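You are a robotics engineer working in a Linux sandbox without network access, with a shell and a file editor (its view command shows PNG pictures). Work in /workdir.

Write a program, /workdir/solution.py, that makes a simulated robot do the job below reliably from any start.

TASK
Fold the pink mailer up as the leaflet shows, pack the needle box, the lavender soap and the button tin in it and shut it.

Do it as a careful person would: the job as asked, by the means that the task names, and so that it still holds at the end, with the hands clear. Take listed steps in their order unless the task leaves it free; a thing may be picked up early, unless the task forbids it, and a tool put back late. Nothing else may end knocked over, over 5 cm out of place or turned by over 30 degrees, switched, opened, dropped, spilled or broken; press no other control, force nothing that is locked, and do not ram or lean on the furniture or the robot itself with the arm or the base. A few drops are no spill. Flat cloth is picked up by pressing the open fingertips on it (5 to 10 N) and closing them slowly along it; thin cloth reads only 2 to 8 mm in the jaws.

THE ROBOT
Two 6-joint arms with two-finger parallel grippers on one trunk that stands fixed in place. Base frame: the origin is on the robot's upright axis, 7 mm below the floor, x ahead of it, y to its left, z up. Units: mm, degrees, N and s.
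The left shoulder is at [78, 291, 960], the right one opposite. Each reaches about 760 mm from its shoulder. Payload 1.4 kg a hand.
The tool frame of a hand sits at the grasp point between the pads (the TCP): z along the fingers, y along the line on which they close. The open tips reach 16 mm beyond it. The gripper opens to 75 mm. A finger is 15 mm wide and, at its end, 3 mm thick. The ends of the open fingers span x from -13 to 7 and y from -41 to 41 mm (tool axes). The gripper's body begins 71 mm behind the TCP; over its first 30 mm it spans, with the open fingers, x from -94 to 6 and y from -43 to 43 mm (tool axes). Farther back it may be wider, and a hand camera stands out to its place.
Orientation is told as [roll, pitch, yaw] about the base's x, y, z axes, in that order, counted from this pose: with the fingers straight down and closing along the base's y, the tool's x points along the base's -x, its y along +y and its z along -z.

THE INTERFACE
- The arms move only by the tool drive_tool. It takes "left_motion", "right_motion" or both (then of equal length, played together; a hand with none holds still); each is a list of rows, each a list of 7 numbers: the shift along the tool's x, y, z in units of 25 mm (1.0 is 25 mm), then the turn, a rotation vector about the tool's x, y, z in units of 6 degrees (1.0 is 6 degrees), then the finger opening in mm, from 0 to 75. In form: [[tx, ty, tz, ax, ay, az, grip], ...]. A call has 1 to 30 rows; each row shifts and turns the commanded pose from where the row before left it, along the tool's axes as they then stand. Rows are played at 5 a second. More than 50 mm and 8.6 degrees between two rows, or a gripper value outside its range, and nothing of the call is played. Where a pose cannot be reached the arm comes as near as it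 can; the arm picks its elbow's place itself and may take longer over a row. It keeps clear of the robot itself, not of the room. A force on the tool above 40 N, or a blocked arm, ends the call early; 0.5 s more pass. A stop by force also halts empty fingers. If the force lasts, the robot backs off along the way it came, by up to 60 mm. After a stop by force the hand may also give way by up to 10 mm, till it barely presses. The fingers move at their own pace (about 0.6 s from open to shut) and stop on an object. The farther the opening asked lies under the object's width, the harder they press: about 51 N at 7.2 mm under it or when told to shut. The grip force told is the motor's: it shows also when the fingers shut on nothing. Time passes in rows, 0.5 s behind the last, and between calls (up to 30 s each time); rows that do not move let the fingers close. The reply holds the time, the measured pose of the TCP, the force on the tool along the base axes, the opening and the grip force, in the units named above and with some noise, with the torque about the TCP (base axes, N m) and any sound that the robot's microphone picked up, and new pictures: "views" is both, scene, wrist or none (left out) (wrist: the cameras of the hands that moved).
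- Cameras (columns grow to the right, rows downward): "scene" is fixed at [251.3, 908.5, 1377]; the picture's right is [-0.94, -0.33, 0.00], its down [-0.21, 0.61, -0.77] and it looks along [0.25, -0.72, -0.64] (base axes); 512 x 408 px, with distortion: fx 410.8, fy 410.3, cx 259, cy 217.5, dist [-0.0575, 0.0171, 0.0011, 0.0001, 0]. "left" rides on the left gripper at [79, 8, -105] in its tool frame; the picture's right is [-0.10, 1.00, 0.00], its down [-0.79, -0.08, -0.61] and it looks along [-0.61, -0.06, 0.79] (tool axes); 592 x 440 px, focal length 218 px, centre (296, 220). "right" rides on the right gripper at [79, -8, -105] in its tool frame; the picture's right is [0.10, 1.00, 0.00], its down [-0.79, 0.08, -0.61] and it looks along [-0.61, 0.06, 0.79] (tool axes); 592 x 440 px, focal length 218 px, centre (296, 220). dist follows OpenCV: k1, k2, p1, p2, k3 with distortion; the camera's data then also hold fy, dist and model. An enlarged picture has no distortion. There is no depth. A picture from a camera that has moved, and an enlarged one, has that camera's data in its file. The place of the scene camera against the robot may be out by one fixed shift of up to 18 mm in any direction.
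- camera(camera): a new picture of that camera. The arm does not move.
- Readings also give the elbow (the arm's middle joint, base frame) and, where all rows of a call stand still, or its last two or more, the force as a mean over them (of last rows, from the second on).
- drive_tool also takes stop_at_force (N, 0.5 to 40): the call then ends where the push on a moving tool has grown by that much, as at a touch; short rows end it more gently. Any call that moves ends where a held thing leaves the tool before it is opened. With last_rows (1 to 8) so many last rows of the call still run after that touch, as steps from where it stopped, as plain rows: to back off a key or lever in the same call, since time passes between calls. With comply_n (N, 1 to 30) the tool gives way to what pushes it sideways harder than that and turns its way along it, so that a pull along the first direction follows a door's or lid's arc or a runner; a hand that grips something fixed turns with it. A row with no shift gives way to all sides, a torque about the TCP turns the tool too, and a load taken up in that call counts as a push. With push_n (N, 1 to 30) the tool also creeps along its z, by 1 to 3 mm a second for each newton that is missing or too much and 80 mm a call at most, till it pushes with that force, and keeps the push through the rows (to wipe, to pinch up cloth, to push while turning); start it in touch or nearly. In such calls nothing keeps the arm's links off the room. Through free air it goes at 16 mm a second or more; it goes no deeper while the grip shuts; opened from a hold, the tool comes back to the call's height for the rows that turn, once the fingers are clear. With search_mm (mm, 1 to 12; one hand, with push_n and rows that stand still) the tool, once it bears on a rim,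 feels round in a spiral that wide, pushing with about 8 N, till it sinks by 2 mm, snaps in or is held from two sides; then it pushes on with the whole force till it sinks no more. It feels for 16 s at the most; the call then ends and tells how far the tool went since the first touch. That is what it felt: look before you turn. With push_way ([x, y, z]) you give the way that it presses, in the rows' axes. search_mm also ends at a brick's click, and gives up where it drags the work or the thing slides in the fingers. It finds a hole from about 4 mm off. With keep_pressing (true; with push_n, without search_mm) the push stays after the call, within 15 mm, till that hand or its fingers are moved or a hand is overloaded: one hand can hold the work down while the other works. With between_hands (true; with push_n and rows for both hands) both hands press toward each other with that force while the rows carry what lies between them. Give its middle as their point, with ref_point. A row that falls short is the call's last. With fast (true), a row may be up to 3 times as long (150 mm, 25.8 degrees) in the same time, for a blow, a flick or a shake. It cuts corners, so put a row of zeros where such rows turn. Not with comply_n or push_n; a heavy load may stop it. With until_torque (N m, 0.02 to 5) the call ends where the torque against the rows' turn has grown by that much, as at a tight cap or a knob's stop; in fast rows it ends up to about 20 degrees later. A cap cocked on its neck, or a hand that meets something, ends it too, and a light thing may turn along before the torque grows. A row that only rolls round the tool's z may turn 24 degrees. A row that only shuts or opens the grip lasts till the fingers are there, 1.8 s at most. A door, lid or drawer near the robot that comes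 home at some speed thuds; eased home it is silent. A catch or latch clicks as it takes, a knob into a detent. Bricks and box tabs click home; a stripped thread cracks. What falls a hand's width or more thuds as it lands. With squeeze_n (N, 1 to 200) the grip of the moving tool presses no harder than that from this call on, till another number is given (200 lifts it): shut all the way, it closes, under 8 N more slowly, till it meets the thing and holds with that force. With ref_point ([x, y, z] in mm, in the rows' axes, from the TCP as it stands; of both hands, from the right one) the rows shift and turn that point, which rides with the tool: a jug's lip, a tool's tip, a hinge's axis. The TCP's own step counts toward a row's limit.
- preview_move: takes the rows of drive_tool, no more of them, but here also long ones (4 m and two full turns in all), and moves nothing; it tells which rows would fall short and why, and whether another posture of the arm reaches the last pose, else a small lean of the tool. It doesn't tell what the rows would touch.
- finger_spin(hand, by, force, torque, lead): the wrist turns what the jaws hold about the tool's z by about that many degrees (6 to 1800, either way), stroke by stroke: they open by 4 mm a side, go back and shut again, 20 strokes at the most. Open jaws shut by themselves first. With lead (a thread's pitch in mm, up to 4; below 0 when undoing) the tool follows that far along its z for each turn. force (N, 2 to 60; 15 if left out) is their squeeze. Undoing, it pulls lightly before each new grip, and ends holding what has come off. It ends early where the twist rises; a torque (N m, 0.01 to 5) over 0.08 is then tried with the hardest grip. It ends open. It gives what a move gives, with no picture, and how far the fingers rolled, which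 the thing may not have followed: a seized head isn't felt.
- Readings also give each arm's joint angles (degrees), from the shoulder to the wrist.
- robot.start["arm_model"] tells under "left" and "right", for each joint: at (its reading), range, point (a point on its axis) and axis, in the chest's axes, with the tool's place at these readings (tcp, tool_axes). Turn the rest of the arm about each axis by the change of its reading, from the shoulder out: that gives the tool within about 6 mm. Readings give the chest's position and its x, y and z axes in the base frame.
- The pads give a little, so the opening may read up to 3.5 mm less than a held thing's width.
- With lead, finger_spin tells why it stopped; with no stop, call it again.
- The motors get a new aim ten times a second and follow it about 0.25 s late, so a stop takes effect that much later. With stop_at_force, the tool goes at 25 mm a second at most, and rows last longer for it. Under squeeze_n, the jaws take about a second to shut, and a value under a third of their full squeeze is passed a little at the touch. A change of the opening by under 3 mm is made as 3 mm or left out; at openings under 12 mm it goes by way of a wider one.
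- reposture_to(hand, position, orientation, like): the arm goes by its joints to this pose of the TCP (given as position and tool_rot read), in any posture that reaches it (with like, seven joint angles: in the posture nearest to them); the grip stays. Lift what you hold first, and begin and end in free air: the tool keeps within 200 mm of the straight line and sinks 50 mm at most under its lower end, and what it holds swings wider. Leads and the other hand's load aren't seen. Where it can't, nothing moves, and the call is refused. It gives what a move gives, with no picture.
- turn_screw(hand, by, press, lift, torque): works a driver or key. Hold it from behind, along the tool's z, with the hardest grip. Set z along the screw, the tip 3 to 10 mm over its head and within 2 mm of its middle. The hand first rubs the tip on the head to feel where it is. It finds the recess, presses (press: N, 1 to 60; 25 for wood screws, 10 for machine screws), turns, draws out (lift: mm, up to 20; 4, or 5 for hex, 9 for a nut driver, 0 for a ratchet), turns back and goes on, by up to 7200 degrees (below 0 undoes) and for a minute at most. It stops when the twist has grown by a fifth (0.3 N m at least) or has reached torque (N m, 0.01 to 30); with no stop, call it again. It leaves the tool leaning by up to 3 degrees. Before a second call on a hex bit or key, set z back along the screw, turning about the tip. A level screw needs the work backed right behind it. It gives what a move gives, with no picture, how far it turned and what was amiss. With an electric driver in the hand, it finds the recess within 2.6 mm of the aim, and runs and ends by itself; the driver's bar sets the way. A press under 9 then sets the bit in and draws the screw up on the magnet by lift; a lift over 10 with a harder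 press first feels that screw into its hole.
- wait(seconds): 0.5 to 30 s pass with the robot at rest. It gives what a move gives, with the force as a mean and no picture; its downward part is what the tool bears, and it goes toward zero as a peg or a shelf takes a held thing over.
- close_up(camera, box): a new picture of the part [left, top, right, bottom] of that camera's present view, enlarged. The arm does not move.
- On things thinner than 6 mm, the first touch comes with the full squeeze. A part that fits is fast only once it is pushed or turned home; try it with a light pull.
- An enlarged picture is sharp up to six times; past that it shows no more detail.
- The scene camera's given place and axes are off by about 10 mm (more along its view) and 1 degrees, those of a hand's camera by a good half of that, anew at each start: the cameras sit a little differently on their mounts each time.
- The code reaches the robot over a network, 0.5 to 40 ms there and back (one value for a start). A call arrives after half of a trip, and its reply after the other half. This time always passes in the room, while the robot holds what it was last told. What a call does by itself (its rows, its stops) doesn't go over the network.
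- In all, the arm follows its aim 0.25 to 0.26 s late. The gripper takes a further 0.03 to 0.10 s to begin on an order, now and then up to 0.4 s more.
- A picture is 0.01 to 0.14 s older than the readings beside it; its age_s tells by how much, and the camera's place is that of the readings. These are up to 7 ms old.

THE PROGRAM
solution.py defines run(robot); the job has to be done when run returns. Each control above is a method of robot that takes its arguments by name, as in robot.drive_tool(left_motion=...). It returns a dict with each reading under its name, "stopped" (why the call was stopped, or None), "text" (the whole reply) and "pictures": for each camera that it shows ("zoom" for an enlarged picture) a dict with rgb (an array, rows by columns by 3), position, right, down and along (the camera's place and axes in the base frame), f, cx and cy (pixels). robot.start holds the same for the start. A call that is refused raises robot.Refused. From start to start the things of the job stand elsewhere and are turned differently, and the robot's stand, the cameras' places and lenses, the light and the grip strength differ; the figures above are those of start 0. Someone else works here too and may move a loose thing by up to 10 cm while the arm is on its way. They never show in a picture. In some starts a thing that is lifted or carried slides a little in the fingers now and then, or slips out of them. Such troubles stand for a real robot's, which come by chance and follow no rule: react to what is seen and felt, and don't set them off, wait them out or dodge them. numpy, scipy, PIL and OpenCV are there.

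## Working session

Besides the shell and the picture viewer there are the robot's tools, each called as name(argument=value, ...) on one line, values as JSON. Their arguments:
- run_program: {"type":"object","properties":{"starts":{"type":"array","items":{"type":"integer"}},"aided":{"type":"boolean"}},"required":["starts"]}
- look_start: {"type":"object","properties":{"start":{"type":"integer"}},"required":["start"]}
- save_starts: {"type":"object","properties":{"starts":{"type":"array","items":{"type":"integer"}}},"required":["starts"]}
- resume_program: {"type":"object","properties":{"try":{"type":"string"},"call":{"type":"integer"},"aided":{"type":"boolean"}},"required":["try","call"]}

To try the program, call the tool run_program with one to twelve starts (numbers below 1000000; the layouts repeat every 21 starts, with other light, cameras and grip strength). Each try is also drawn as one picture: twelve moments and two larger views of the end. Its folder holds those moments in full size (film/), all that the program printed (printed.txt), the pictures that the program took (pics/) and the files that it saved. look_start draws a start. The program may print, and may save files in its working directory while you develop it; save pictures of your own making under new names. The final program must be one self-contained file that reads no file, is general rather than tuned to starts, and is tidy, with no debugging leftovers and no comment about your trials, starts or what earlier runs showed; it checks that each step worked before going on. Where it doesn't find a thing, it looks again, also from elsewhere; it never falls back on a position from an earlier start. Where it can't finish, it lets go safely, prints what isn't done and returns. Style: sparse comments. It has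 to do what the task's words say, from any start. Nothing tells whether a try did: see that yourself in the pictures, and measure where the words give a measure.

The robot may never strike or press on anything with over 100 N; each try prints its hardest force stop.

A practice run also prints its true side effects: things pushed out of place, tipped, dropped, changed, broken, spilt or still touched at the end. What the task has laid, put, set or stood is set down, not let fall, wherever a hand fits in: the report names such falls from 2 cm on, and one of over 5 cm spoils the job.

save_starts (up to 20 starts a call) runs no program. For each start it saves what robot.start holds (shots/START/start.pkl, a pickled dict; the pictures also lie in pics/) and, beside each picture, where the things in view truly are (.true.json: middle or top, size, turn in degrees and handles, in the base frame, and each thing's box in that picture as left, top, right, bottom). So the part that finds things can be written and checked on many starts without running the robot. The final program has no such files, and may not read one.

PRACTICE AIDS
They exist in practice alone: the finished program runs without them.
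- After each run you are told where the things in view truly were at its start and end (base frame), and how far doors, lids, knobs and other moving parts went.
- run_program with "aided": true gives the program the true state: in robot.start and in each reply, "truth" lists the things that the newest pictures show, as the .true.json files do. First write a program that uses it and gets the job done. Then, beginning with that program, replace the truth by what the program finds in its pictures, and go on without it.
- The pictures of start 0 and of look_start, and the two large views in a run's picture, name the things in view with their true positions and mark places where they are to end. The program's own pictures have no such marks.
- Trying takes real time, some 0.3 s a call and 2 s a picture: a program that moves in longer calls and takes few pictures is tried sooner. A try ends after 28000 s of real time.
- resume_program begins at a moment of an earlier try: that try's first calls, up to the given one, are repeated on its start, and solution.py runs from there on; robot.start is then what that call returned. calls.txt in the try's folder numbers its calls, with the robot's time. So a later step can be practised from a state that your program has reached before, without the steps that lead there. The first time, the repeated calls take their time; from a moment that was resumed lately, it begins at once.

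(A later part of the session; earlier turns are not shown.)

run_program(starts=[10,16,18,8], aided=true)

```text
start 10: the program ran to its end; ended at 659 s after 273 calls; force stops 0; side effects: none; picture: runs/085_start10/film.png
truly, at the start (base frame, mm): pink mailer middle [462.0, 71.0, 737.0], turned -97.0 degrees; needle box middle [512.0, -295.0, 752.0], turned -106.0 degrees; pink mailer inside top [465.0, 70.0, 739.0], turned -97.0 degrees; lavender soap middle [601.0, -326.0, 752.0], turned -115.0 degrees; button tin middle [422.0, -263.0, 752.0], turned -110.0 degrees; pink mailer right front ear middle [355.0, -37.0, 737.0], turned to -0.0 degrees (shut 90.0, open 0.0); pink mailer front wall middle [370.0, 83.0, 737.0], turned to 0.0 degrees (shut 90.0, open 0.0); pink mailer right inner wall middle [434.0, -142.0, 737.0], turned to 0.0 degrees (shut 90.0, open 0.0); pink mailer right wall top middle [439.0, -103.0, 737.0], turned to 0.0 degrees (shut 90.0, open 0.0); narrow cream board middle [512.0, -295.0, 740.0], turned -110.0 degrees; pink mailer right outer wall middle [444.0, -63.0, 737.0], turned to -0.0 degrees (shut 90.0, open 0.0); pink mailer left front ear middle [386.0, 202.0, 737.0], turned to -0.0 degrees (shut 90.0, open 0.0); pink mailer left outer wall middle [479.0, 204.0, 737.0], turned to -0.0 degrees (shut 90.0, open 0.0); pink mailer right back ear middle [537.0, -60.0, 737.0], turned to 0.0 degrees (shut 90.0, open 0.0); pink mailer back wall middle [554.0, 59.0, 737.0], turned to -0.0 degrees (shut 90.0, open 0.0); pink mailer left wall top middle [484.0, 244.0, 737.0], turned to 0.0 degrees (shut 90.0, open 0.0)
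truly, at the end (base frame, mm): pink mailer middle [472.0, -33.0, 737.0], turned -31.0 degrees; needle box middle [512.0, -295.0, 752.0], turned -106.0 degrees; pink mailer inside top [474.0, -30.0, 739.0], turned -31.0 degrees; lavender soap middle [601.0, -326.0, 752.0], turned -115.0 degrees; button tin middle [422.0, -263.0, 752.0], turned -110.0 degrees; pink mailer left lid wing middle [433.0, 124.0, 843.0], turned to 1.4 degrees (shut 90.0, open 0.0); pink mailer lid middle [531.0, 66.0, 843.0], turned to -39.1 degrees (shut 90.0, open 0.0); pink mailer front wall middle [441.0, -85.0, 773.0], turned to 83.4 degrees (shut 90.0, open 0.0); pink mailer right front ear middle [538.0, -114.0, 775.0], turned to 81.3 degrees (shut 90.0, open 0.0); pink mailer left back ear middle [410.0, 92.0, 769.0], turned to -26.1 degrees (shut 90.0, open 0.0); pink mailer back wall middle [505.0, 22.0, 773.0], turned to 77.4 degrees (shut 90.0, open 0.0); pink mailer tuck flap middle [567.0, 126.0, 896.0], turned to -1.2 degrees (shut 90.0, open 0.0); pink mailer left front ear middle [336.0, -28.0, 772.0], turned to -10.8 degrees (shut 90.0, open 0.0); pink mailer left outer wall middle [356.0, 36.0, 737.0], turned to 0.2 degrees (shut 90.0, open 0.0); pink mailer left wall top middle [322.0, 57.0, 738.0], turned to -0.1 degrees (shut 90.0, open 0.0); pink mailer right lid wing middle [629.0, 7.0, 842.0], turned to -0.0 degrees (shut 90.0, open 0.0)
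truly, parts that move: pink mailer right front ear turns from 90 (shut) to 0 (open) degrees: -0 at the start, -27.9 to 145 on the way, 81.3 at the end; pink mailer front wall turns from 90 (shut) to 0 (open) degrees: 0 at the start, 0 to 147.2 on the way, 83.4 at the end; pink mailer right inner wall turns from 90 (shut) to 0 (open) degrees: 0 at the start, 0 to 0 on the way, 0 at the end; pink mailer right wall top turns from 90 (shut) to 0 (open) degrees: 0 at the start, 0 to 0 on the way, -0 at the end; pink mailer right outer wall turns from 90 (shut) to 0 (open) degrees: -0 at the start, -0 to -0 on the way, 0 at the end; pink mailer left front ear turns from 90 (shut) to 0 (open) degrees: -0 at the start, -27.9 to -0 on the way, -10.8 at the end; pink mailer left outer wall turns from 90 (shut) to 0 (open) degrees: -0 at the start, -0.1 to 0.2 on the way, 0.2 at the end; pink mailer right back ear turns from 90 (shut) to 0 (open) degrees: 0 at the start, -57.2 to 0 on the way, -26.2 at the end
== 273 
GAVE UP fold_ear keeps failing

start 16: the program ran to its end; ended at 568 s after 241 calls; force stops 0; side effects: none; picture: runs/085_start16/film.png
truly, at the start (base frame, mm): pink mailer middle [457.0, 249.0, 733.0], turned 156.0 degrees; needle box middle [520.0, -233.0, 747.0], turned 21.0 degrees; pink mailer inside top [455.0, 245.0, 734.0], turned 156.0 degrees; lavender soap middle [492.0, -142.0, 748.0], turned 12.0 degrees; button tin middle [547.0, -325.0, 748.0], turned 17.0 degrees; pink mailer back wall middle [419.0, 164.0, 733.0], turned to -0.0 degrees (shut 90.0, open 0.0); pink mailer right back ear middle [310.0, 215.0, 733.0], turned to 0.0 degrees (shut 90.0, open 0.0); pink mailer lid middle [381.0, 81.0, 733.0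], turned to -0.0 degrees (shut 90.0, open 0.0); pink mailer right lid wing middle [277.0, 128.0, 733.0], turned to 0.0 degrees (shut 90.0, open 0.0); pink mailer right outer wall middle [334.0, 304.0, 733.0], turned to -0.0 degrees (shut 90.0, open 0.0); pink mailer tuck flap middle [346.0, 1.0, 733.0], turned to -0.0 degrees (shut 90.0, open 0.0); pink mailer left back ear middle [529.0, 116.0, 733.0], turned to 0.0 degrees (shut 90.0, open 0.0); pink mailer left lid wing middle [486.0, 34.0, 733.0], turned to 0.0 degrees (shut 90.0, open 0.0); pink mailer right wall top middle [297.0, 320.0, 733.0], turned to 0.0 degrees (shut 90.0, open 0.0); pink mailer right inner wall middle [262.0, 337.0, 733.0], turned to 0.0 degrees (shut 90.0, open 0.0); pink mailer front wall middle [495.0, 334.0, 733.0], turned to 0.0 degrees (shut 90.0, open 0.0)
truly, at the end (base frame, mm): pink mailer middle [428.0, 206.0, 733.0], turned 168.0 degrees; needle box middle [520.0, -234.0, 747.0], turned 21.0 degrees; pink mailer inside top [427.0, 202.0, 734.0], turned 168.0 degrees; lavender soap middle [492.0, -143.0, 748.0], turned 12.0 degrees; button tin middle [547.0, -325.0, 748.0], turned 17.0 degrees; pink mailer front wall middle [440.0, 265.0, 769.0], turned to 84.2 degrees (shut 90.0, open 0.0); pink mailer tuck flap middle [374.0, -54.0, 774.0], turned to 0.9 degrees (shut 90.0, open 0.0); pink mailer lid middle [391.0, 28.0, 749.0], turned to 16.6 degrees (shut 90.0, open 0.0); pink mailer right front ear middle [324.0, 296.0, 767.0], turned to -16.2 degrees (shut 90.0, open 0.0); pink mailer left lid wing middle [503.0, 6.0, 749.0], turned to 1.2 degrees (shut 90.0, open 0.0); pink mailer back wall middle [409.0, 115.0, 733.0], turned to -0.0 degrees (shut 90.0, open 0.0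); pink mailer right outer wall middle [295.0, 233.0, 733.0], turned to 0.0 degrees (shut 90.0, open 0.0); pink mailer right lid wing middle [279.0, 51.0, 749.0], turned to 0.3 degrees (shut 90.0, open 0.0); pink mailer right back ear middle [291.0, 141.0, 733.0], turned to 0.1 degrees (shut 90.0, open 0.0); pink mailer left front ear middle [558.0, 248.0, 767.0], turned to -16.2 degrees (shut 90.0, open 0.0); pink mailer right wall top middle [256.0, 241.0, 733.0], turned to -0.0 degrees (shut 90.0, open 0.0)
truly, parts that move: pink mailer back wall turns from 90 (shut) to 0 (open) degrees: -0 at the start, -1.3 to 11.7 on the way, -0 at the end; pink mailer right back ear turns from 90 (shut) to 0 (open) degrees: 0 at the start, 0 to 0.1 on the way, 0.1 at the end; pink mailer lid turns from 90 (shut) to 0 (open) degrees: -0 at the start, -0 to 48.4 on the way, 16.6 at the end; pink mailer right lid wing turns from 90 (shut) to 0 (open) degrees: 0 at the start, 0 to 0.4 on the way, 0.3 at the end; pink mailer right outer wall turns from 90 (shut) to 0 (open) degrees: -0 at the start, -0 to 0.4 on the way, 0 at the end; pink mailer tuck flap turns from 90 (shut) to 0 (open) degrees: -0 at the start, -0 to 8.4 on the way, 0.9 at the end; pink mailer left back ear turns from 90 (shut) to 0 (open) degrees: 0 at the start, 0 to 0 on the way, 0 at the end; pink mailer left lid wing turns from 90 (shut) to 0 (open) degrees: 0 at the start, 0 to 5.4 on the way, 1.2 at the end
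>> start_lid plan 9 right == 241 [428, 206, 733] y168 lid=17
GAVE UP raise_back keeps failing

start 18: the program ran to its end; ended at 558 s after 224 calls; force stops 0; side effects: none; picture: runs/085_start18/film.png
truly, at the start (base frame, mm): pink mailer middle [460.0, 276.0, 736.0], turned -99.0 degrees; needle box middle [513.0, -128.0, 750.0], turned -97.0 degrees; pink mailer inside top [464.0, 276.0, 737.0], turned -99.0 degrees; lavender soap middle [606.0, -147.0, 751.0], turned -106.0 degrees; button tin middle [420.0, -110.0, 751.0], turned -101.0 degrees; pink mailer right front ear middle [351.0, 172.0, 736.0], turned to -0.0 degrees (shut 90.0, open 0.0); pink mailer front wall middle [369.0, 291.0, 736.0], turned to 0.0 degrees (shut 90.0, open 0.0); pink mailer right outer wall middle [439.0, 143.0, 736.0], turned to -0.0 degrees (shut 90.0, open 0.0); pink mailer right wall top middle [433.0, 104.0, 736.0], turned to 0.0 degrees (shut 90.0, open 0.0); pink mailer left front ear middle [389.0, 409.0, 736.0], turned to -0.0 degrees (shut 90.0, open 0.0); pink mailer right inner wall middle [427.0, 65.0, 736.0], turned to 0.0 degrees (shut 90.0, open 0.0); pink mailer right back ear middle [532.0, 143.0, 736.0], turned to 0.0 degrees (shut 90.0, open 0.0); pink mailer back wall middle [552.0, 262.0, 736.0], turned to -0.0 degrees (shut 90.0, open 0.0); pink mailer left outer wall middle [481.0, 410.0, 736.0], turned to -0.0 degrees (shut 90.0, open 0.0); pink mailer left wall top middle [488.0, 449.0, 736.0], turned to 0.0 degrees (shut 90.0, open 0.0); pink mailer left back ear middle [570.0, 381.0, 736.0], turned to 0.0 degrees (shut 90.0, open 0.0)
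truly, at the end (base frame, mm): pink mailer middle [337.0, 222.0, 736.0], turned -81.0 degrees; needle box middle [513.0, -128.0, 750.0], turned -97.0 degrees; pink mailer inside top [341.0, 223.0, 737.0], turned -81.0 degrees; lavender soap middle [606.0, -147.0, 751.0], turned -106.0 degrees; button tin middle [420.0, -110.0, 751.0], turned -101.0 degrees; pink mailer right front ear middle [284.0, 93.0, 768.0], turned to -10.8 degrees (shut 90.0, open 0.0); pink mailer left front ear middle [248.0, 330.0, 768.0], turned to -10.8 degrees (shut 90.0, open 0.0); pink mailer front wall middle [270.0, 212.0, 770.0], turned to 71.8 degrees (shut 90.0, open 0.0); pink mailer left lid wing middle [467.0, 357.0, 821.0], turned to 1.4 degrees (shut 90.0, open 0.0); pink mailer left back ear middle [403.0, 354.0, 756.0], turned to 0.0 degrees (shut 90.0, open 0.0); pink mailer right outer wall middle [357.0, 89.0, 736.0], turned to 0.1 degrees (shut 90.0, open 0.0); pink mailer left outer wall middle [317.0, 356.0, 736.0], turned to 0.0 degrees (shut 90.0, open 0.0); pink mailer right back ear middle [439.0, 116.0, 756.0], turned to 0.0 degrees (shut 90.0, open 0.0); pink mailer right wall top middle [363.0, 49.0, 736.0], turned to 0.0 degrees (shut 90.0, open 0.0); pink mailer lid middle [485.0, 245.0, 822.0], turned to 18.7 degrees (shut 90.0, open 0.0); pink mailer left wall top middle [311.0, 395.0, 736.0], turned to -0.0 degrees (shut 90.0, open 0.0)
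truly, parts that move: pink mailer right front ear turns from 90 (shut) to 0 (open) degrees: -0 at the start, -27.9 to -0 on the way, -10.8 at the end; pink mailer front wall turns from 90 (shut) to 0 (open) degrees: 0 at the start, 0 to 147.4 on the way, 71.8 at the end; pink mailer right outer wall turns from 90 (shut) to 0 (open) degrees: -0 at the start, -0 to 1.5 on the way, 0.1 at the end; pink mailer right wall top turns from 90 (shut) to 0 (open) degrees: 0 at the start, 0 to 0 on the way, 0 at the end; pink mailer left front ear turns from 90 (shut) to 0 (open) degrees: -0 at the start, -27.9 to -0 on the way, -10.8 at the end; pink mailer right inner wall turns from 90 (shut) to 0 (open) degrees: 0 at the start, 0 to 0 on the way, -0 at the end; pink mailer right back ear turns from 90 (shut) to 0 (open) degrees: 0 at the start, 0 to 0 on the way, 0 at the end; pink mailer back wall turns from 90 (shut) to 0 (open) degrees: -0 at the start, -0.5 to 76.6 on the way, 34.6 at the end
== 224 
GAVE UP fold_back keeps failing

start 8: the program ran to its end; ended at 1009 s after 402 calls; force stops 0; side effects: none; picture: runs/085_start8/film.png
truly, at the start (base frame, mm): pink mailer middle [448.0, 91.0, 747.0], turned -105.0 degrees; needle box middle [539.0, -342.0, 761.0], turned 143.0 degrees; pink mailer inside top [452.0, 90.0, 748.0], turned -105.0 degrees; lavender soap middle [477.0, -414.0, 762.0], turned 134.0 degrees; button tin middle [601.0, -270.0, 762.0], turned 139.0 degrees; pink mailer front wall middle [359.0, 115.0, 747.0], turned to 0.0 degrees (shut 90.0, open 0.0); pink mailer right front ear middle [328.0, -1.0, 747.0], turned to -0.0 degrees (shut 90.0, open 0.0); pink mailer right outer wall middle [413.0, -40.0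, 747.0], turned to -0.0 degrees (shut 90.0, open 0.0); pink mailer left front ear middle [391.0, 231.0, 747.0], turned to -0.0 degrees (shut 90.0, open 0.0); pink mailer right wall top middle [403.0, -78.0, 747.0], turned to 0.0 degrees (shut 90.0, open 0.0); pink mailer left outer wall middle [483.0, 221.0, 747.0], turned to -0.0 degrees (shut 90.0, open 0.0); pink mailer right inner wall middle [392.0, -116.0, 747.0], turned to 0.0 degrees (shut 90.0, open 0.0); pink mailer back wall middle [538.0, 66.0, 747.0], turned to -0.0 degrees (shut 90.0, open 0.0); pink mailer right back ear middle [505.0, -49.0, 747.0], turned to 0.0 degrees (shut 90.0, open 0.0); pink mailer left wall top middle [494.0, 260.0, 747.0], turned to 0.0 degrees (shut 90.0, open 0.0); pink mailer left back ear middle [568.0, 183.0, 747.0], turned to 0.0 degrees (shut 90.0, open 0.0)
truly, at the end (base frame, mm): pink mailer middle [291.0, -58.0, 780.0], turned -70.0 degrees; needle box middle [539.0, -342.0, 761.0], turned 143.0 degrees; lavender soap middle [477.0, -414.0, 762.0], turned 134.0 degrees; button tin middle [601.0, -270.0, 762.0], turned 139.0 degrees; pink mailer left front ear middle [242.0, 44.0, 834.0], turned to 44.1 degrees (shut 90.0, open 0.0); pink mailer right front ear middle [319.0, -152.0, 829.0], turned to 84.1 degrees (shut 90.0, open 0.0); pink mailer front wall middle [267.0, -67.0, 843.0], turned to 86.9 degrees (shut 90.0, open 0.0); pink mailer right inner wall middle [377.0, -152.0, 847.0], turned to 72.8 degrees (shut 90.0, open 0.0); pink mailer right wall top middle [374.0, -184.0, 828.0], turned to 22.2 degrees (shut 90.0, open 0.0); pink mailer right outer wall middle [348.0, -167.0, 803.0], turned to 50.7 degrees (shut 90.0, open 0.0); pink mailer left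 back ear middle [317.0, 64.0, 784.0], turned to 63.8 degrees (shut 90.0, open 0.0); pink mailer left outer wall middle [246.0, 69.0, 781.0], turned to -0.2 degrees (shut 90.0, open 0.0); pink mailer left wall top middle [232.0, 106.0, 781.0], turned to 0.5 degrees (shut 90.0, open 0.0); pink mailer right back ear middle [385.0, -129.0, 786.0], turned to 81.5 degrees (shut 90.0, open 0.0); pink mailer left inner wall middle [219.0, 143.0, 781.0], turned to 0.7 degrees (shut 90.0, open 0.0); pink mailer back wall middle [365.0, -32.0, 765.0], turned to 64.9 degrees (shut 90.0, open 0.0)
truly, parts that move: pink mailer front wall turns from 90 (shut) to 0 (open) degrees: 0 at the start, 0 to 153.9 on the way, 86.9 at the end; pink mailer right front ear turns from 90 (shut) to 0 (open) degrees: -0 at the start, -53.8 to 144.7 on the way, 84.1 at the end; pink mailer right outer wall turns from 90 (shut) to 0 (open) degrees: -0 at the start, -0.1 to 90.9 on the way, 50.7 at the end; pink mailer left front ear turns from 90 (shut) to 0 (open) degrees: -0 at the start, -52.4 to 145.8 on the way, 44.1 at the end; pink mailer right wall top turns from 90 (shut) to 0 (open) degrees: 0 at the start, 0 to 71.3 on the way, 22.2 at the end; pink mailer left outer wall turns from 90 (shut) to 0 (open) degrees: -0 at the start, -0.2 to 3.1 on the way, -0.2 at the end; pink mailer right inner wall turns from 90 (shut) to 0 (open) degrees: 0 at the start, 0 to 122.3 on the way, 72.8 at the end; pink mailer back wall turns from 90 (shut) to 0 (open) degrees: -0 at the start, -1.1 to 150 on the way, 64.9 at the end
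== 402 
GAVE UP fold_ear keeps failing
```

```bash
cd /workdir; cat > lg.sh <<'EOF'
#!/bin/bash
# compact log
for d in runs/$1_start${2:-*}; do echo "--- $d"; grep -v "^   seen\|== state" $d/log.txt | tr '\n' '|' | sed 's/|>>/\n>>/g; s/  */ /g; s/\. / /g; s/\.\]/]/g; s/\[ /[/g; s/best pose/B/g; s/shift/S/g; s/ left/ l/g; s/ right/ r/g; s/; the commanded pose is now the measured one//g; s/, 7[345][0-9]\]/]/g; s/| /|/g'; echo; done
EOF
chmod +x lg.sh; ./lg.sh 085 | cut -c1-1100
```

```text
--- runs/085_start10
 calibrate 0.56 0.82|bias [12.8 1.9 0.9] 0.1 [474.8 72.9 737.9] y-96.9 things [-1 -0.4 -0.5] -0 [0.7 -1.6 -0.7] -1 [-0.8 -2.1 0.6] -25|B [455 5 -25] 13 1|S [538 52 -67] 18 r|33 slid r 202,77,2 e -5,-33,3 F 3,-13,7 [518, 74] y-76 |== 40 [527, 74] y-72 |S [501 31 -41] 19 l|43 slid l -168,-88,2 e 4,18,3 F 3,7,1 [493, 20] y-46 |== 50 [490, 16] y-44 |S [492 -19 -32] 8 l|55 slid l -140,171,3 e 17,15,4 F 5,7,2 [483, -19] y-37 |== 62 [481, -24] y-36 |S [498 1 -34] 2 r|65 slid r 128,-117,2 e 3,-17,2 F -3,-9,5 [482, -19] y-35 |== 72 [484, -10] y-35 |S [484 -27 -29] 25 l|77 slid l -38,288,9 e 17,4,8 F 7,6,2 [474, -26] y-32 |== 84 [470, -32] y-31 |plan 24 l calibrate 0.65 0.83|bias [13.5 -0.4 -0.3] -0.3 [483.5 -32.4 736.7] y-31.3 things [-0.7 -1.9 -0.4] 0 [-0.4 -3.8 -0.1] -1 [1 -2 1.8] -40
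>> start_lid plan 24 l == 145 lid=13
>> start_front plan 1 l == 163 [471, -33] y-31 front=19 lid=16
>> fold_front plan 7 r == 183 [472, -33] y-31 front=83 fe-=-11 fe+=-11
>> raise_back plan 3 l 188 g1.00 l -98,223,-0 e -2,2,-0 F 3,4,-3 front=78|190 g0.88 l -93,211,42 e -1,5,5 F 1,5,-2 back=6 lid=29 w-=5|192 g1.08 l -93,186,75 e -3,3,-1 F 3,6,-4 back=15 lid=38 w-=9|194 g1.21 l -93,153,105 e -4,1,-1 F 2,5,-2 back=31 lid=40|196 g1.25 l -91,113,128 e -3,1,-0 F 3,4,-2 back=50 w-=5|198 g1.23 l -88,74,141 e 0,-0,2 F 5,3,-1 back=68 lid=37|200 g2.00 l -82,61,142 e 6,26,4 F 0,9,1 back=78 lid=26 tuck=-6 w-=2|202 g2.00 l -82,60,142 e 6,25,4 F 1,10,3 |== 210 back=37 lid=19 tuck=-1
>> fold_back plan 12 l == 229 back=77 lid=-39 be-=-26 be+=-26
>> fold_ear front 1 plan 20 r == 252 front=83 fe+=81
>> fold_ear back 1 B None 54 29|plan 60 None TROUBLE the hands do not reach|== 259 
>> fold_ear back 1 B None 54 29|plan 60 None TROUBLE the hands do not reach|== 266 
>> fold_ear back 1 B None 54 29|plan 60 None TROUBLE the hands do not reach|== 273 |GAVE UP fold_ear keeps failing|
--- runs/085_start16
 calibrate 0.70 0.91|bias [-3.8 -0.5 0.4] -1.3 [453.2 248.5 733.4] y-205.3 things [2.4 -5.8 0 ] -0 [7.1 -8 -0.4] 1 [1.7 -3.5 -0.2] 59|B [380 215 -145] 16 1|S [409 214 -189] 11 l|32 slid l 120,-58,-1 e -17,-3,0 F -4,-5,1 [428, 205] y167 |== 39 [426, 203] y168 |plan 9 r calibrate 0.74 0.91|bias [-2.4 -2.1 0.4] -0.7 [423.6 200.9 733.4] y-192.7 things [-7 -7.8 -0.2] 1 [-1.1 -8.2 -0.2] 1 [-6.6 -5.2 -0.1] -16
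>> start_lid plan 9 r == 101 [426, 204] y168 lid=14
>> start_front plan 11 r == 117 [428, 205] y168 front=16 lid=17
>> fold_front plan 13 l == 140 [427, 204] y168 front=84 fe-=-16 fe+=-16
>> raise_back plan 23 r 147 g1.00 r 105,247,-0 e -1,-6,2 F 2,3,2 |149 g0.35 r 103,234,40 e -1,-15,3 F 1,5,1 |151 g0.30 r 101,218,75 e 1,-6,0 F -0,2,-0 |153 g0.30 r 91,182,103 e -1,-2,3 F -1,-5,-0 |155 g0.30 r 87,133,132 e -2,-7,8 F 1,0,-2 |157 g0.30 r 88,83,144 e 0,-2,4 F 0,6,0 |159 g0.55 r 89,36,135 e 1,3,-2 F 0,-1,3 |161 g0.42 r 91,31,139 e 3,-2,1 F 1,1,2 |== 168 
>> raise_back plan 22 r 176 g1.00 r 105,246,0 e -1,-6,2 F 1,3,2 lid=10|178 g0.37 r 102,234,42 e -3,-13,3 F 1,5,1 lid=14|180 g0.30 r 98,214,78 e -1,-8,2 F -0,3,-1 |182 g0.30 r 91,178,106 e -0,-4,5 F -1,-5,-1 |184 g0.30 r 89,130,133 e 0,-7,8 F -0,-0,-2 |186 g0.30 r 89,81,145 e 0,-2,5 F 0,6,0 |188 g0.46 r 89,33,139 e 1,1,2 F -0,-0,2 |190 g0.32 r 92,28,141 e 3,-3,4 F 0,0,2 |== 197 
>> raise_back plan 27 r 205 g1.00 r 100,244,6 e -8,-11,7 F -1,1,-3 [427, 205] y168 lid=7|207 g0.30 r 102,234,38 e -4,-16,5 F 1,5,0 |209 g0.30 r 101,218,77 e 0,-9,6 F -1,1,-2 |211 g0.30 r 94,183,102 e 1,-4,5 F -1,-5,-1 |213 g0.30 r 88,140,128 e -1,-2,7 F -0,-5,-1 |215 g0.30 r 89,90,144 e 1,-4,5 F -0,5,0 |217 g0.48 r 90,42,141 e 2,2,1 F -0,7,0 |219 g0.30 r 91,34,146 e 3,-6,7 F 1,4,1 |== 226 
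>> start_lid plan 9 r == 241 [428, 206] y168 lid=17|GAVE UP raise_back keeps failing|
--- runs/085_start18
 calibrate 0.42 0.94|bias [-2.3 2.1 -2.9] -0.1 [457.7 278.1 733.1] y-99.1 things [-4.9 -8.3 1.3] -1 [-1.3 -4.3 0.3] -3 [-2.9 -5.6 1 ] 11|B [395 140 -30] 14 1|S [399 211 -66] 23 l|34 slid l -118,-83,3 e -11,14,4 F -4,4,3 [398, 227] y-72 |== 41 [393, 219] y-69 |S [361 160 -40] 23 l|47 slid l -140,-90,4 e -0,-3,4 F -1,5,4 [359, 156] y-43 |== 54 |plan 15 l calibrate 0.67 0.87|bias [-3.1 -1.4 1.6] -0.4 [355.9 154.6 737.6] y-43.4 things [-2.1 -5.9 -0.1] -0 [0.7 -3.6 -0.1] -1 [-0.5 -4.5 -0.4] 11
>> start_lid plan 15 l == 119 [357, 154] y-43 lid=13
>> start_front plan 2 l == 135 [358, 154] y-43 front=18
>> fold_front plan 10 r == 155 [361, 156] y-42 front=84 lid=16 fe-=-11 fe+=-11
>> raise_back plan 4 l 163 g1.00 l -98,227,4 e -2,7,5 F -2,9,1 front=75|165 g0.88 l -95,208,42 e -3,4,4 F -4,7,-3 back=6 lid=28 w-=2|167 g0.91 l -95,182,78 e -5,2,1 F -2,6,-3 back=16 lid=38 w-=3|169 g1.12 l -91,151,109 e -2,4,0 F 0,6,-2 back=30 lid=41|171 g1.23 l -90,113,130 e -1,2,0 F 1,5,-1 back=49 lid=40 w-=2|173 g1.07 l -88,70,140 e 0,-2,1 F -0,5,-0 back=68 lid=38|175 g2.00 l -83,62,141 e 5,27,3 F -5,12,3 back=77 lid=27 tuck=-6|177 g2.00 l -83,61,141 e 5,26,3 F -4,12,4 |== 185 back=36 lid=19 tuck=-1
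>> fold_back B [395 140 -115] 13 1|S [335 230 -70] 1 l|== 195 [336, 229] y-70 front=73|S [334 220 -82] 21 l|== 206 [337, 222] y-81 |S None 60 None|TROUBLE the hands do not reach|== 212 back=35
>> fold_back B [395 140 -115] 13 1|S None 60 None|TROUBLE the hands do not reach|== 218 
>> fold_back B [395 140 -115] 13 1|S None 60 None|TROUBLE the hands do not reach|== 224 |GAVE UP fold_back keeps failing|
--- runs/085_start8
 calibrate 0.49 0.94|bias [-7.8 -0.1 -2.4] -0.4 [440.2 90.9 744.6] y-105.4 things [0.9 -4.5 0.6] 1 [2.9 -4.8 -0.3] 0 [0.9 -3.8 0.2] -34|B [395 80 -150] 10 1|S [402 138 -139] 25 r|34 slid r 171,-105,2 e -10,21,2 F 3,4,6 [416, 153] y-133 |== 41 [413, 158] y-136 |S [382 116 -148] 12 l|46 slid l -89,116,1 e -4,-14,1 F -1,-5,7 [377, 125] y-143 |== 53 |plan 10 r calibrate 0.66 0.81|bias [-14.7 2.5 -0.6] 0.4 [362.3 127.5 746.4] y-142.6 things [0.9 -4.3 0.9] 2 [3.9 -4.3 -0.7] 0 [1.2 -3.3 0.2] 26
>> start_lid plan 10 r == 118 lid=13
>> start_front plan 2 r == 134 [379, 126] y-143 front=18 lid=16
>> fold_front plan 7 l == 155 [379, 125] y-143 front=86 fe-=-25 fe+=-25
>> raise_back plan 3 r 161 g1.00 r 96,224,3 e -0,2,3 F -1,2,-1 [379, 126] y-143 front=78|163 g0.97 r 91,211,41 e -1,5,3 F -0,4,-4 back=5 lid=30 w+=4|165 g1.00 r 90,185,77 e 0,1,1 F -3,3,-3 back=15 lid=40 w+=7|167 g1.04 r 90,152,107 e 1,0,-0 F -2,4,-2 back=30 lid=42|169 g1.10 r 89,113,129 e 0,1,-0 F -1,3,-2 back=49 w+=2|171 g1.03 r 89,73,141 e 0,-1,2 F 0,3,-2 back=68 lid=38|173 g2.00 r 85,56,137 e -4,22,-1 F 11,10,7 [379, 127] y-144 back=81 lid=23 tuck=-8|175 g2.00 r 85,55,137 e -4,21,-1 F 12,11,6 [379, 128] y-145 |== 183 back=38 lid=20 tuck=-1
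>> fold_back B [395 65 -110] 13 1|S [395 65 -110] 1 l|== 193 [409, 61] y-111 front=76 back=35|plan 14 r == 214 [404, 63] y-111 front=74 back=74 lid=-37 fe-=-20 be-=-16 be+=-16
>> fold_ear front 1 B [395 20 -85] 11 1|S [395 20 -85] 1 l|== 224 [409, 20] y-86 front=72 fe+=-19|plan 11 r == 245 front=86 fe+=81
>> fold_ear back 1 plan 14 r == 268 lid=-39 be+=82
>> fold_ear front -1 plan 11 l == 290 [408, 19] y-85 fe-=82
>> fold_ear back -1 plan 14 l == 312 [409, 20] y-86 fe-=70 be-=81
>> start_side 1 plan 9 r == 327 i+=30
>> raise_side 1 plan 2 r == 344 front=83 t+=3
>> roll_side 1 plan 13 r == 367 [415, 17] y-87 front=86 back=71 lid=-41 fe-=82 fe+=84 o+=51 t+=38 i+=72
>> roll_side 1 plan 13 r ## 387 heard: thud|== 390 [291, -58, 780] y-70 t36 fe-=44 be-=64 w+=1 t+=22
>> fold_ear front -1 B [395 20 -85] 14 1|S None 60 None|TROUBLE the hands do not reach|== 395 back=65
>> fold_ear front -1 B [395 20 -85] 14 1|S None 60 None|TROUBLE the hands do not reach|== 402 |GAVE UP fold_ear keeps failing|
```

```bash
cd /workdir
cat > mk.sh <<'EOF'
#!/bin/bash
# mk.sh STATE 'python statements' : builds a resume experiment with notes on
cd /workdir; cat > exp/cur.py <<EOT
@logged
def run(robot):
    H=resume(robot,'$1');Hands.quiet=${3:-0}
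    $2
EOT
./build.sh exp/cur.py
EOF
chmod +x mk.sh; cat >> exp/dbg.py <<'EOF'
def verbose():
    b=Hands.begin
    def begin(H,plan):
        if plan.path: plan_of(H,(plan.hold or [])+plan.path)
        r=b(H,plan);H.holder and H.note(H.holder,'.hold');return r
    Hands.begin=begin
EOF
./mk.sh 085_start8/344 'verbose();H.roll_side(1)'
```

```text
(no output)
```

resume_program(try="085_start8", call=344, aided=true)

```text
start 8: the program ran to its end; ended at 925 s after 37 calls; force stops 0; side effects: none; picture: runs/086_start8/film.png
truly, at the start (base frame, mm): pink mailer middle [448.0, 91.0, 747.0], turned -105.0 degrees; needle box middle [539.0, -342.0, 761.0], turned 143.0 degrees; pink mailer inside top [452.0, 90.0, 748.0], turned -105.0 degrees; lavender soap middle [477.0, -414.0, 762.0], turned 134.0 degrees; button tin middle [601.0, -270.0, 762.0], turned 139.0 degrees; pink mailer front wall middle [359.0, 115.0, 747.0], turned to 0.0 degrees (shut 90.0, open 0.0); pink mailer right front ear middle [328.0, -1.0, 747.0], turned to -0.0 degrees (shut 90.0, open 0.0); pink mailer right outer wall middle [413.0, -40.0, 747.0], turned to -0.0 degrees (shut 90.0, open 0.0); pink mailer left front ear middle [391.0, 231.0, 747.0], turned to -0.0 degrees (shut 90.0, open 0.0); pink mailer right wall top middle [403.0, -78.0, 747.0], turned to 0.0 degrees (shut 90.0, open 0.0); pink mailer left outer wall middle [483.0, 221.0, 747.0], turned to -0.0 degrees (shut 90.0, open 0.0); pink mailer right inner wall middle [392.0, -116.0, 747.0], turned to 0.0 degrees (shut 90.0, open 0.0); pink mailer back wall middle [538.0, 66.0, 747.0], turned to -0.0 degrees (shut 90.0, open 0.0); pink mailer right back ear middle [505.0, -49.0,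 747.0], turned to 0.0 degrees (shut 90.0, open 0.0); pink mailer left wall top middle [494.0, 260.0, 747.0], turned to 0.0 degrees (shut 90.0, open 0.0); pink mailer left back ear middle [568.0, 183.0, 747.0], turned to 0.0 degrees (shut 90.0, open 0.0)
truly, at the end (base frame, mm): pink mailer middle [413.0, 18.0, 747.0], turned -88.0 degrees; needle box middle [539.0, -342.0, 761.0], turned 143.0 degrees; pink mailer inside top [417.0, 18.0, 748.0], turned -88.0 degrees; lavender soap middle [477.0, -414.0, 762.0], turned 134.0 degrees; button tin middle [601.0, -270.0, 762.0], turned 139.0 degrees; pink mailer right inner wall middle [418.0, -91.0, 821.0], turned to 73.3 degrees (shut 90.0, open 0.0); pink mailer right wall top middle [419.0, -126.0, 808.0], turned to 38.6 degrees (shut 90.0, open 0.0); pink mailer lid middle [539.0, 23.0, 845.0], turned to -40.8 degrees (shut 90.0, open 0.0); pink mailer front wall middle [354.0, 15.0, 783.0], turned to 86.5 degrees (shut 90.0, open 0.0); pink mailer right front ear middle [384.0, -81.0, 784.0], turned to 83.9 degrees (shut 90.0, open 0.0); pink mailer right outer wall middle [418.0, -103.0, 776.0], turned to 51.4 degrees (shut 90.0, open 0.0); pink mailer right lid wing middle [543.0, -91.0, 845.0], turned to 1.2 degrees (shut 90.0, open 0.0); pink mailer left front ear middle [375.0, 115.0, 784.0], turned to 81.5 degrees (shut 90.0, open 0.0); pink mailer right back ear middle [461.0, -79.0, 788.0], turned to 81.5 degrees (shut 90.0, open 0.0); pink mailer left back ear middle [452.0, 119.0, 788.0], turned to 80.8 degrees (shut 90.0, open 0.0); pink mailer back wall middle [481.0, 21.0, 782.0], turned to 71.8 degrees (shut 90.0, open 0.0)
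truly, parts that move: pink mailer front wall turns from 90 (shut) to 0 (open) degrees: 0 at the start, 0 to 153.9 on the way, 86.5 at the end; pink mailer right front ear turns from 90 (shut) to 0 (open) degrees: -0 at the start, -53.8 to 144.7 on the way, 83.9 at the end; pink mailer right outer wall turns from 90 (shut) to 0 (open) degrees: -0 at the start, -0.1 to 90.3 on the way, 51.4 at the end; pink mailer left front ear turns from 90 (shut) to 0 (open) degrees: -0 at the start, -52.4 to 145.8 on the way, 81.5 at the end; pink mailer right wall top turns from 90 (shut) to 0 (open) degrees: 0 at the start, 0 to 70.5 on the way, 38.6 at the end; pink mailer left outer wall turns from 90 (shut) to 0 (open) degrees: -0 at the start, -0 to 2.3 on the way, 0 at the end; pink mailer right inner wall turns from 90 (shut) to 0 (open) degrees: 0 at the start, 0 to 117.7 on the way, 73.3 at the end; pink mailer back wall turns from 90 (shut) to 0 (open) degrees: -0 at the start, -1.1 to 150 on the way, 71.8 at the end
== 381 [413, 18, 747] y-88 back=72 lid=-41 be-=81 fe+=84 be+=82 o+=51 t+=39 i+=73
DONE
```

```bash
cd /workdir && cat runs/086_start8/log.txt; ls runs/086_start8/pics | grep png | tr '\n' ' '
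```

```text
plan 13 right       [-95.  -18.2  43.6] z [ 0.   0.1 -1. ] x [-0.  -1.  -0.1] [-28.  33. 103.  40.   3. -33.] 24
      [202.3  15.   62.3] z [-0.7  0.5 -0.5] x [-0.4 -0.9 -0.3] [ -6.  32. 134. -24.  55.  27.] 70
      [127.6  15.   73.6] z [-0.7  0.5 -0.5] x [-0.4 -0.9 -0.3] [  7.  30. 138. -37.  45.  42.] 70
      [101.5  19.   73.9] z [-0.6  0.5 -0.6] x [-0.4 -0.9 -0.3] [ 16.  24. 133. -23.  31.  37.] 67
      [79.5 23.  68.9] z [-0.5  0.6 -0.7] x [-0.3 -0.8 -0.5] [ 25.  22. 132. -21.  14.  38.] 56
      [82.2 25.  55.2] z [-0.1  0.6 -0.8] x [-0.1 -0.8 -0.6] [ 36.  26. 118.   3. -13.  30.] 41
      [85.1 25.  39.2] z [-0.1  0.6 -0.8] x [-0.1 -0.8 -0.6] [ 35.  28. 120.  -2. -11.  30.] 34
      [84.8 25.  28. ] z [-0.2  0.6 -0.8] x [-0.2 -0.8 -0.5] [ 31.  28. 126. -13.  -2.  32.] 34
      [95.  25.9 12.4] z [ 0.   0.6 -0.8] x [ 0.  -0.8 -0.6] [ 38.  33. 121.  -7. -20.  27.] 0
350 .hold l -99,-16,40 e -4,3,-3 F -2,2,11 w2.6 [409, 17, 747] y-91 front=90 fe-=84 be-=80 fe+=86 be+=81 o+=42 t+=3 i+=31
352 .hook r 84,28,56 e 1,3,0 F 1,-2,2 w39.4 [413, 20, 747] y-88 back=70 fe-=87 fe+=90 be+=91 o+=90 t+=14 i+=113
355 .back l -97,18,43 e -2,-0,-0 F -1,0,10 w2.8 [412, 20, 747] y-88 back=78 fe-=82 be-=89 be+=89 o+=88 t+=12 i+=118
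   ## STOP 12 stopped in row 9 (right hand): the held thing left the tool; the commanded pose is now the measured one
359 .palm r 97,24,14 e 2,-2,2 F 5,-2,18 w8.6 [412, 19, 748] y-87 t1 front=88 back=82 o+=90 t+=64 i+=116
361 .g0 r 100,20,8 e 5,-6,-4 F 4,-2,26 w8.8 [412, 20, 748] y-87 t1 
363 .g13 r 100,21,10 e 5,-5,-3 F 1,-1,26 w13.0 [412, 20, 749] y-87 t1 t+=69 i+=109
365 .g0 r 99,21,10 e 4,-5,-3 F 3,-1,27 w9.4 [412, 21, 749] y-87 t1 
367 .g16 r 97,22,10 e 2,-4,-2 F 0,-0,28 w15.5 i+=105
369 .g0 r 99,21,9 e 4,-5,-3 F 4,-2,27 w9.4 be-=91 i+=110
371 .g13 r 98,22,10 e 3,-4,-2 F 1,-1,26 w13.4 
== 381 [413, 18, 747] y-88 back=72 lid=-41 be-=81 fe+=84 be+=82 o+=51 t+=39 i+=73
DONE
393_zoom.png 399_left.png 401_right.png 405_left.png 409_right.png 411_right.png 413_right.png 415_right.png 417_right.png 419_right.png 421_right.png 429_left.png 430_right.png 431_zoom.png 
```

```bash
cd /workdir && cat > /tmp/t.py <<'EOF'
exec(open('/workdir/exp/feas.py').read())
ims=[]
for st,goal in(('085_start18/185',[(395,140,-115),(335,230,-70)]),('085_start10/252',[(400,80,-88)])):
    H=fake_job(st);ims.append(table_pic(H.table,H.mailer,[H.mailer.moved(*g) for g in goal]));print(H.table.offset,H.table.inward,H.table.lack(H.mailer,np.array(goal,float)))
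grid(ims,2,scale=1.5)
r=recipe_of(H,'fold_ear','back',1)
for p in((400,80,-88),(400,20,-85),(420,80,-100)): print(p,H.table.lack(H.mailer,vec(*p)));why(H,*r(H.mailer.moved(*p)))
EOF
OMP_NUM_THREADS=1 python3 /tmp/t.py
```

```text
272.0 [1.  0.2 0. ] [ -3. -11.]
340.0 [ 1.  -0.1  0. ] [34.6]
(400, 80, -88) 34.630261048858415
   0 left [99, 99, 99, 99, 99, 99, 99, 99, 99, 99, 99, 99, 99, 99] [99, 99, 60, 31, 0, 0, 0, 0, 0, 0, 0, 0, 0, 0]
   0 right [0, 39, 39, 40, 40, 41, 41, 41, 44, 45, 45, 45, 45, 46] [0, 10, 0, 0, 0, 0, 0, 0, 0, 0, 0, 0, 0, 0]
   holds left [1, 1, 1, 1, 99, 1, 1]
   holds right [3, 3, 2, 4, 99, 6, 8]
(400, 20, -85) 30.959241513685186
   0 left [99, 99, 99, 99, 99, 99, 99, 99, 99, 99, 99, 99, 99, 99] [99, 99, 99, 99, 99, 0, 0, 0, 0, 0, 0, 0, 0, 0]
   0 right [0, 85, 85, 86, 86, 86, 87, 87, 87, 87, 88, 88, 88, 88] [0, 30, 0, 0, 0, 0, 0, 0, 0, 0, 0, 0, 0, 0]
   holds left [1, 1, 1, 1, 99, 1, 1]
   holds right [2, 2, 2, 2, 99, 3, 4]
(420, 80, -100) 6.998517020220788
   0 left [99, 99, 99, 99, 99, 99, 99, 99, 99, 99, 99, 99, 99, 99] [99, 99, 99, 1, 0, 0, 0, 0, 0, 0, 0, 0, 0, 0]
   0 right [0, 38, 38, 39, 40, 40, 40, 41, 46, 47, 48, 48, 48, 48] [0, 10, 0, 0, 0, 0, 0, 0, 1, 1, 0, 0, 0, 0]
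   holds left [1, 1, 1, 2, 1, 1, 1]
   holds right [3, 4, 3, 6, 4, 9, 14]
```

View /workdir/v/a.png

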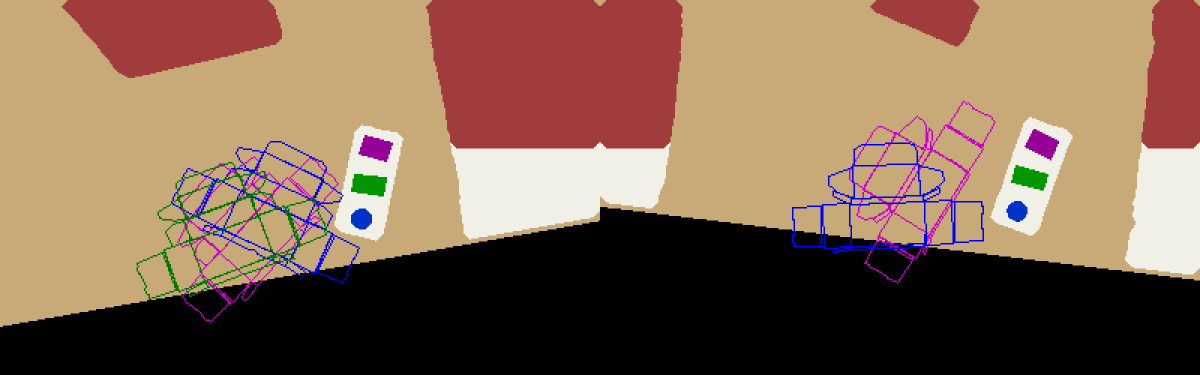

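```bash
cd /workdir && cat >> exp/feas.py <<'EOF'
def worst(H,arm,p):
    b=balls(arm.side,p['q'],p.get('grip',0));out=[]
    for n in NAMES:
        g=p['shape'].distance(b,[k for k in NAMES if k!=n]);l=BALL_ROOM+BALL_RADIUS-g
        if n in p.get('touch',()): l=np.where(BULKY,l-8,-9)
        if l.max()>1: i=l.argmax();out.append(f'{short(n)}:{l.max():.0f}@{HAND[i,:3] if i<len(HAND) else i}')
    l=BALL_ROOM+BALL_RADIUS-(b[:,2]-H.table.height+2)
    return out+[f'table:{l.max():.0f}']*int(l.max()>1)+[f'plate:{jostling(b,[]):.0f}']*int(jostling(b,[])>1)
def explain(H,pts,arm):
    c,path=H.planner.stroke(arm,pts,limit=200);print(arm.side,round(min(c,999)))
    for p in path or []: m=p['shape'];print('  ',m.local(p['at']).round(),'z',p['axes'][:,2]@m.axes,'x',p['axes'][:,0]@m.axes,p['q'].round(),*worst(H,arm,p))
EOF
cat > /tmp/t.py <<'EOF'
exec(open('/workdir/exp/feas.py').read())
H=fake_job('085_start10/252');r=recipe_of(H,'fold_ear','back',1)
explain(H,r(H.mailer.moved(430,80,-90))[0][0][:5],H.rig.right)
for e in(-26,-12): fmap('fold_ear',{**WALLS,'back':77,('back ear',1):e},'back',1,xs=(400,440,480),ys=(0,80,160),ws=range(30,-136,-15))
EOF
OMP_NUM_THREADS=1 python3 /tmp/t.py
```

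```text
right 40
   [154.  76.  59.] z [-0.8  0.2 -0.6] x [ 0.5 -0.2 -0.8] [ 14.  41. 103.   1.  46. -41.]
   [129.  83.  41.] z [-0.8  0.2 -0.5] x [ 0.5 -0.2 -0.9] [ 16.  46. 104. -12.  48. -35.]
   [131.  48.  46.] z [-0.8  0.2 -0.5] x [ 0.5 -0.2 -0.9] [ 17.  41. 114. -18.  47. -34.]
   [124.  36.  47.] z [-0.7  0.5 -0.5] x [ 0.4 -0.4 -0.9] [ 24.  36. 130. -42.  24. -11.]
   [114.  27.  48.] z [-0.4  0.7 -0.5] x [ 0.2 -0.5 -0.9] [ 35.  35. 134. -48.  -4.   5.]
fold_ear ('back', 1) yaw [30, 15, 0, -15, -30, -45, -60, -75, -90, -105, -120, -135] x (400, 440, 480)
   0 ........ef..|........ef..|.........f..
  80 ........ff..|............|............
 160 ............|............|............
fold_ear ('back', 1) yaw [30, 15, 0, -15, -30, -45, -60, -75, -90, -105, -120, -135] x (400, 440, 480)
   0 ......bbbb..|.......bbb..|.......b.bf.
  80 ......bbbb..|.........f..|............
 160 3...........|............|............
```

```bash
cd /workdir && python3 - <<'EOF'
exec(open('exp/ed.py').read())
sub('exp/feas.py',"    for p in path or []: m=","    g=0\n    for p in path or []: g=p.setdefault('grip',g);m=")
EOF
cat > /tmp/t.py <<'EOF'
exec(open('/workdir/exp/feas.py').read())
H=fake_job('085_start10/252');r=recipe_of(H,'fold_ear','back',1)
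explain(H,r(H.mailer.moved(430,80,-90))[0][0][:3],H.rig.right)
def rec(a,b,wall='back',side=1):
    ear, v = (wall + ' ear', side), 1 if wall == 'back' else -1
    def recipe(mailer):
        folds = [(angle, 86) for angle in angles(a,b, 25)] + ([(146, 86), (120, 88), (92, 93)] if b>120 else [(b,86),(b-25,90)])
        shapes = [mailer.folded(dict(zip((ear, wall), fold))) for fold in folds]
        points = leading(shapes, (ear, (side * 133, v * 102), (side * 0.6, v)), 28, 32, steady=6, ease=50, first=mailer)
        return [points], pins(mailer, [-side, 1] * np.array([(40, 0), (65, 0), (15, 0), (70, 30), (70, -30), (130, 0), (160, 0),(-150,0)]), 20)
    return recipe
for e,a,b in((-26,0,146),(-26,0,95),(45,65,146)): print(e,a,b);fmap('fold_ear',{**WALLS,'back':77,('back ear',1):e,('front ear',1):81},r=rec(a,b),xs=(400,440,480),ys=(0,80,160,240),ws=range(-30,-136,-15))
EOF
OMP_NUM_THREADS=1 python3 /tmp/t.py
```

```text
right 39
   [154.  76.  59.] z [-0.8  0.2 -0.6] x [ 0.5 -0.2 -0.8] [ 14.  41. 103.   1.  46. -41.]
   [129.  83.  41.] z [-0.8  0.2 -0.5] x [ 0.5 -0.2 -0.9] [ 16.  46. 104. -12.  48. -35.] w+:9@[-42.  -7. -45.]
   [131.  48.  46.] z [-0.8  0.2 -0.5] x [ 0.5 -0.2 -0.9] [ 17.  41. 114. -18.  47. -34.]
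-26 0 146
fold_ear () yaw [-30, -45, -60, -75, -90, -105, -120, -135] x (400, 440, 480)
   0 ........|........|........
  80 ........|........|........
 160 ........|........|........
 240 ........|........|........
-26 0 95
fold_ear () yaw [-30, -45, -60, -75, -90, -105, -120, -135] x (400, 440, 480)
   0 ........|........|........
  80 ........|........|........
 160 ........|........|........
 240 ........|........|........
45 65 146
fold_ear () yaw [-30, -45, -60, -75, -90, -105, -120, -135] x (400, 440, 480)
   0 aaaaaa2c|aaaaaa22|baaa.b22
  80 baaaab2c|bab.222c|b...3222
 160 13222223|...22222|...22222
 240 .3222223|.3222223|..322222
```

```bash
cd /workdir && sed -i 's/^for e,a,b in.*): print/for e,a,b in((-10,18,146),(-10,18,95),(-10,30,146),(-10,30,95),(-26,30,95)): print/; /^explain/d' /tmp/t.py && OMP_NUM_THREADS=1 python3 /tmp/t.py | grep -v yaw
```

```text
-10 18 146
   0 ..bbbb..|...bbb..|...b.bf.
  80 ..bbbb..|.....f..|........
 160 ........|........|........
 240 ........|........|........
-10 18 95
   0 ..aaaaac|...aaaaa|...aaaaa
  80 ..aaaaab|...aaaaa|...aaaaa
 160 ...aaaab|...aaaab|...aaab.
 240 ...aab..|...aa...|....b...
-10 30 146
   0 ..bbbb..|..bbbb..|...b.bf.
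  80 ..bbbb..|..b..f..|........
 160 ........|........|........
 240 ........|........|........
-10 30 95
   0 ..aaaaab|..aaaaaa|...aaaaa
  80 ..aaaaab|..aaaaaa|...aaaaa
 160 ..aaaaab|..aaaaab|...aaab.
 240 ..aaab..|...aa...|...ab...
-26 30 95
   0 ..bbbbbe|..bbbbbb|...bbbbb
  80 ..bbbbbd|..bbbbbb|...bbbbb
 160 ..bbbbbc|...bbbbb|...bbbb.
 240 ...bbb..|...bb...|...bb...
```

```bash
cd /workdir && cat > /tmp/t.py <<'EOF'
exec(open('/workdir/exp/feas.py').read())
H=fake_job('085_start18/206');g=H.stopover(vec(395,140,-115));print(fmt(H.mailer),g)
start=H.mailer.pose;shapes = [H.mailer.moved(*pose) for pose in np.linspace(start, g, 6)]
S=[leading(shapes, ('front', (u, -105), (0, -1)), 30) for u in (-30, 30,70)]
why(H,S)
for k in(1,2,4,7): explain(H,S[1][k:k+1],H.rig.left)
H.table.things=[]
for y in range(260,100,-30): print(y,*[''.join('.' if H.table.lack(H.mailer,vec(x,y,w))<=0 else '#' for w in range(-40,-125,-5)) for x in range(335,470,30)])
EOF
OMP_NUM_THREADS=1 python3 /tmp/t.py
```

```text
[334.4 220.7 737.6] y-81.4 front=72 back=36 lid=19 tuck=-1 fe-=-11 w-=1 fe+=-11 [ 365  185 -120]
   0 left [3, 99, 99, 99, 99, 99, 99, 99, 99, 99] [3, 5, 5, 0, 0, 0, 0, 0, 0, 0]
   0 right [99, 99, 99, 99, 99, 99, 99, 99, 99, 99] [99, 99, 99, 79, 1, 1, 2, 2, 2, 23]
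   1 left [2, 3, 37, 56, 99, 99, 99, 99, 99, 99] [2, 0, 0, 0, 0, 0, 0, 0, 0, 0]
   1 right [7, 19, 31, 99, 99, 99, 99, 99, 99, 99] [7, 12, 12, 11, 0, 6, 52, 88, 88, 99]
   2 left [1, 1, 31, 55, 99, 99, 99, 99, 99, 99] [1, 0, 0, 2, 0, 1, 1, 1, 1, 0]
   2 right [3, 9, 46, 99, 99, 99, 99, 99, 99, 99] [3, 19, 19, 0, 10, 99, 99, 99, 99, 99]
   holds left []
   holds right []
left 0
   [ 30. -72.  46.] z [-0.2  0.3 -0.9] x [-1.  -0.1  0.2] [-50.  16. 137.  26.  21.  30.]
left 0
   [ 30. -72.  46.] z [-0.2  0.3 -0.9] x [-1.  -0.1  0.2] [-50.  16. 137.  26.  21.  30.]
left 0
   [ 30. -72.  46.] z [ 0.   0.3 -0.9] x [ 1. -0.  0.] [ -22.   -6.  161.    8.    5. -105.]
left 0
   [ 30. -72.  46.] z [ 0.2  0.3 -0.9] x [ 1.  -0.1  0.2] [ -4.   7. 150.  11. -17. -64.]
260 ###...........### ................. ................. ................. .................
230 ####.........#### ................. ................. ................. .................
200 ###########.##### ....########..... .....#########... ......#########.. .......#########.
170 ################# ..###########.... ...############.. ...#############. ....#############
140 ################# .#############... .##############.. .################ .################
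110 ################# ################# ################# ################# #################
```

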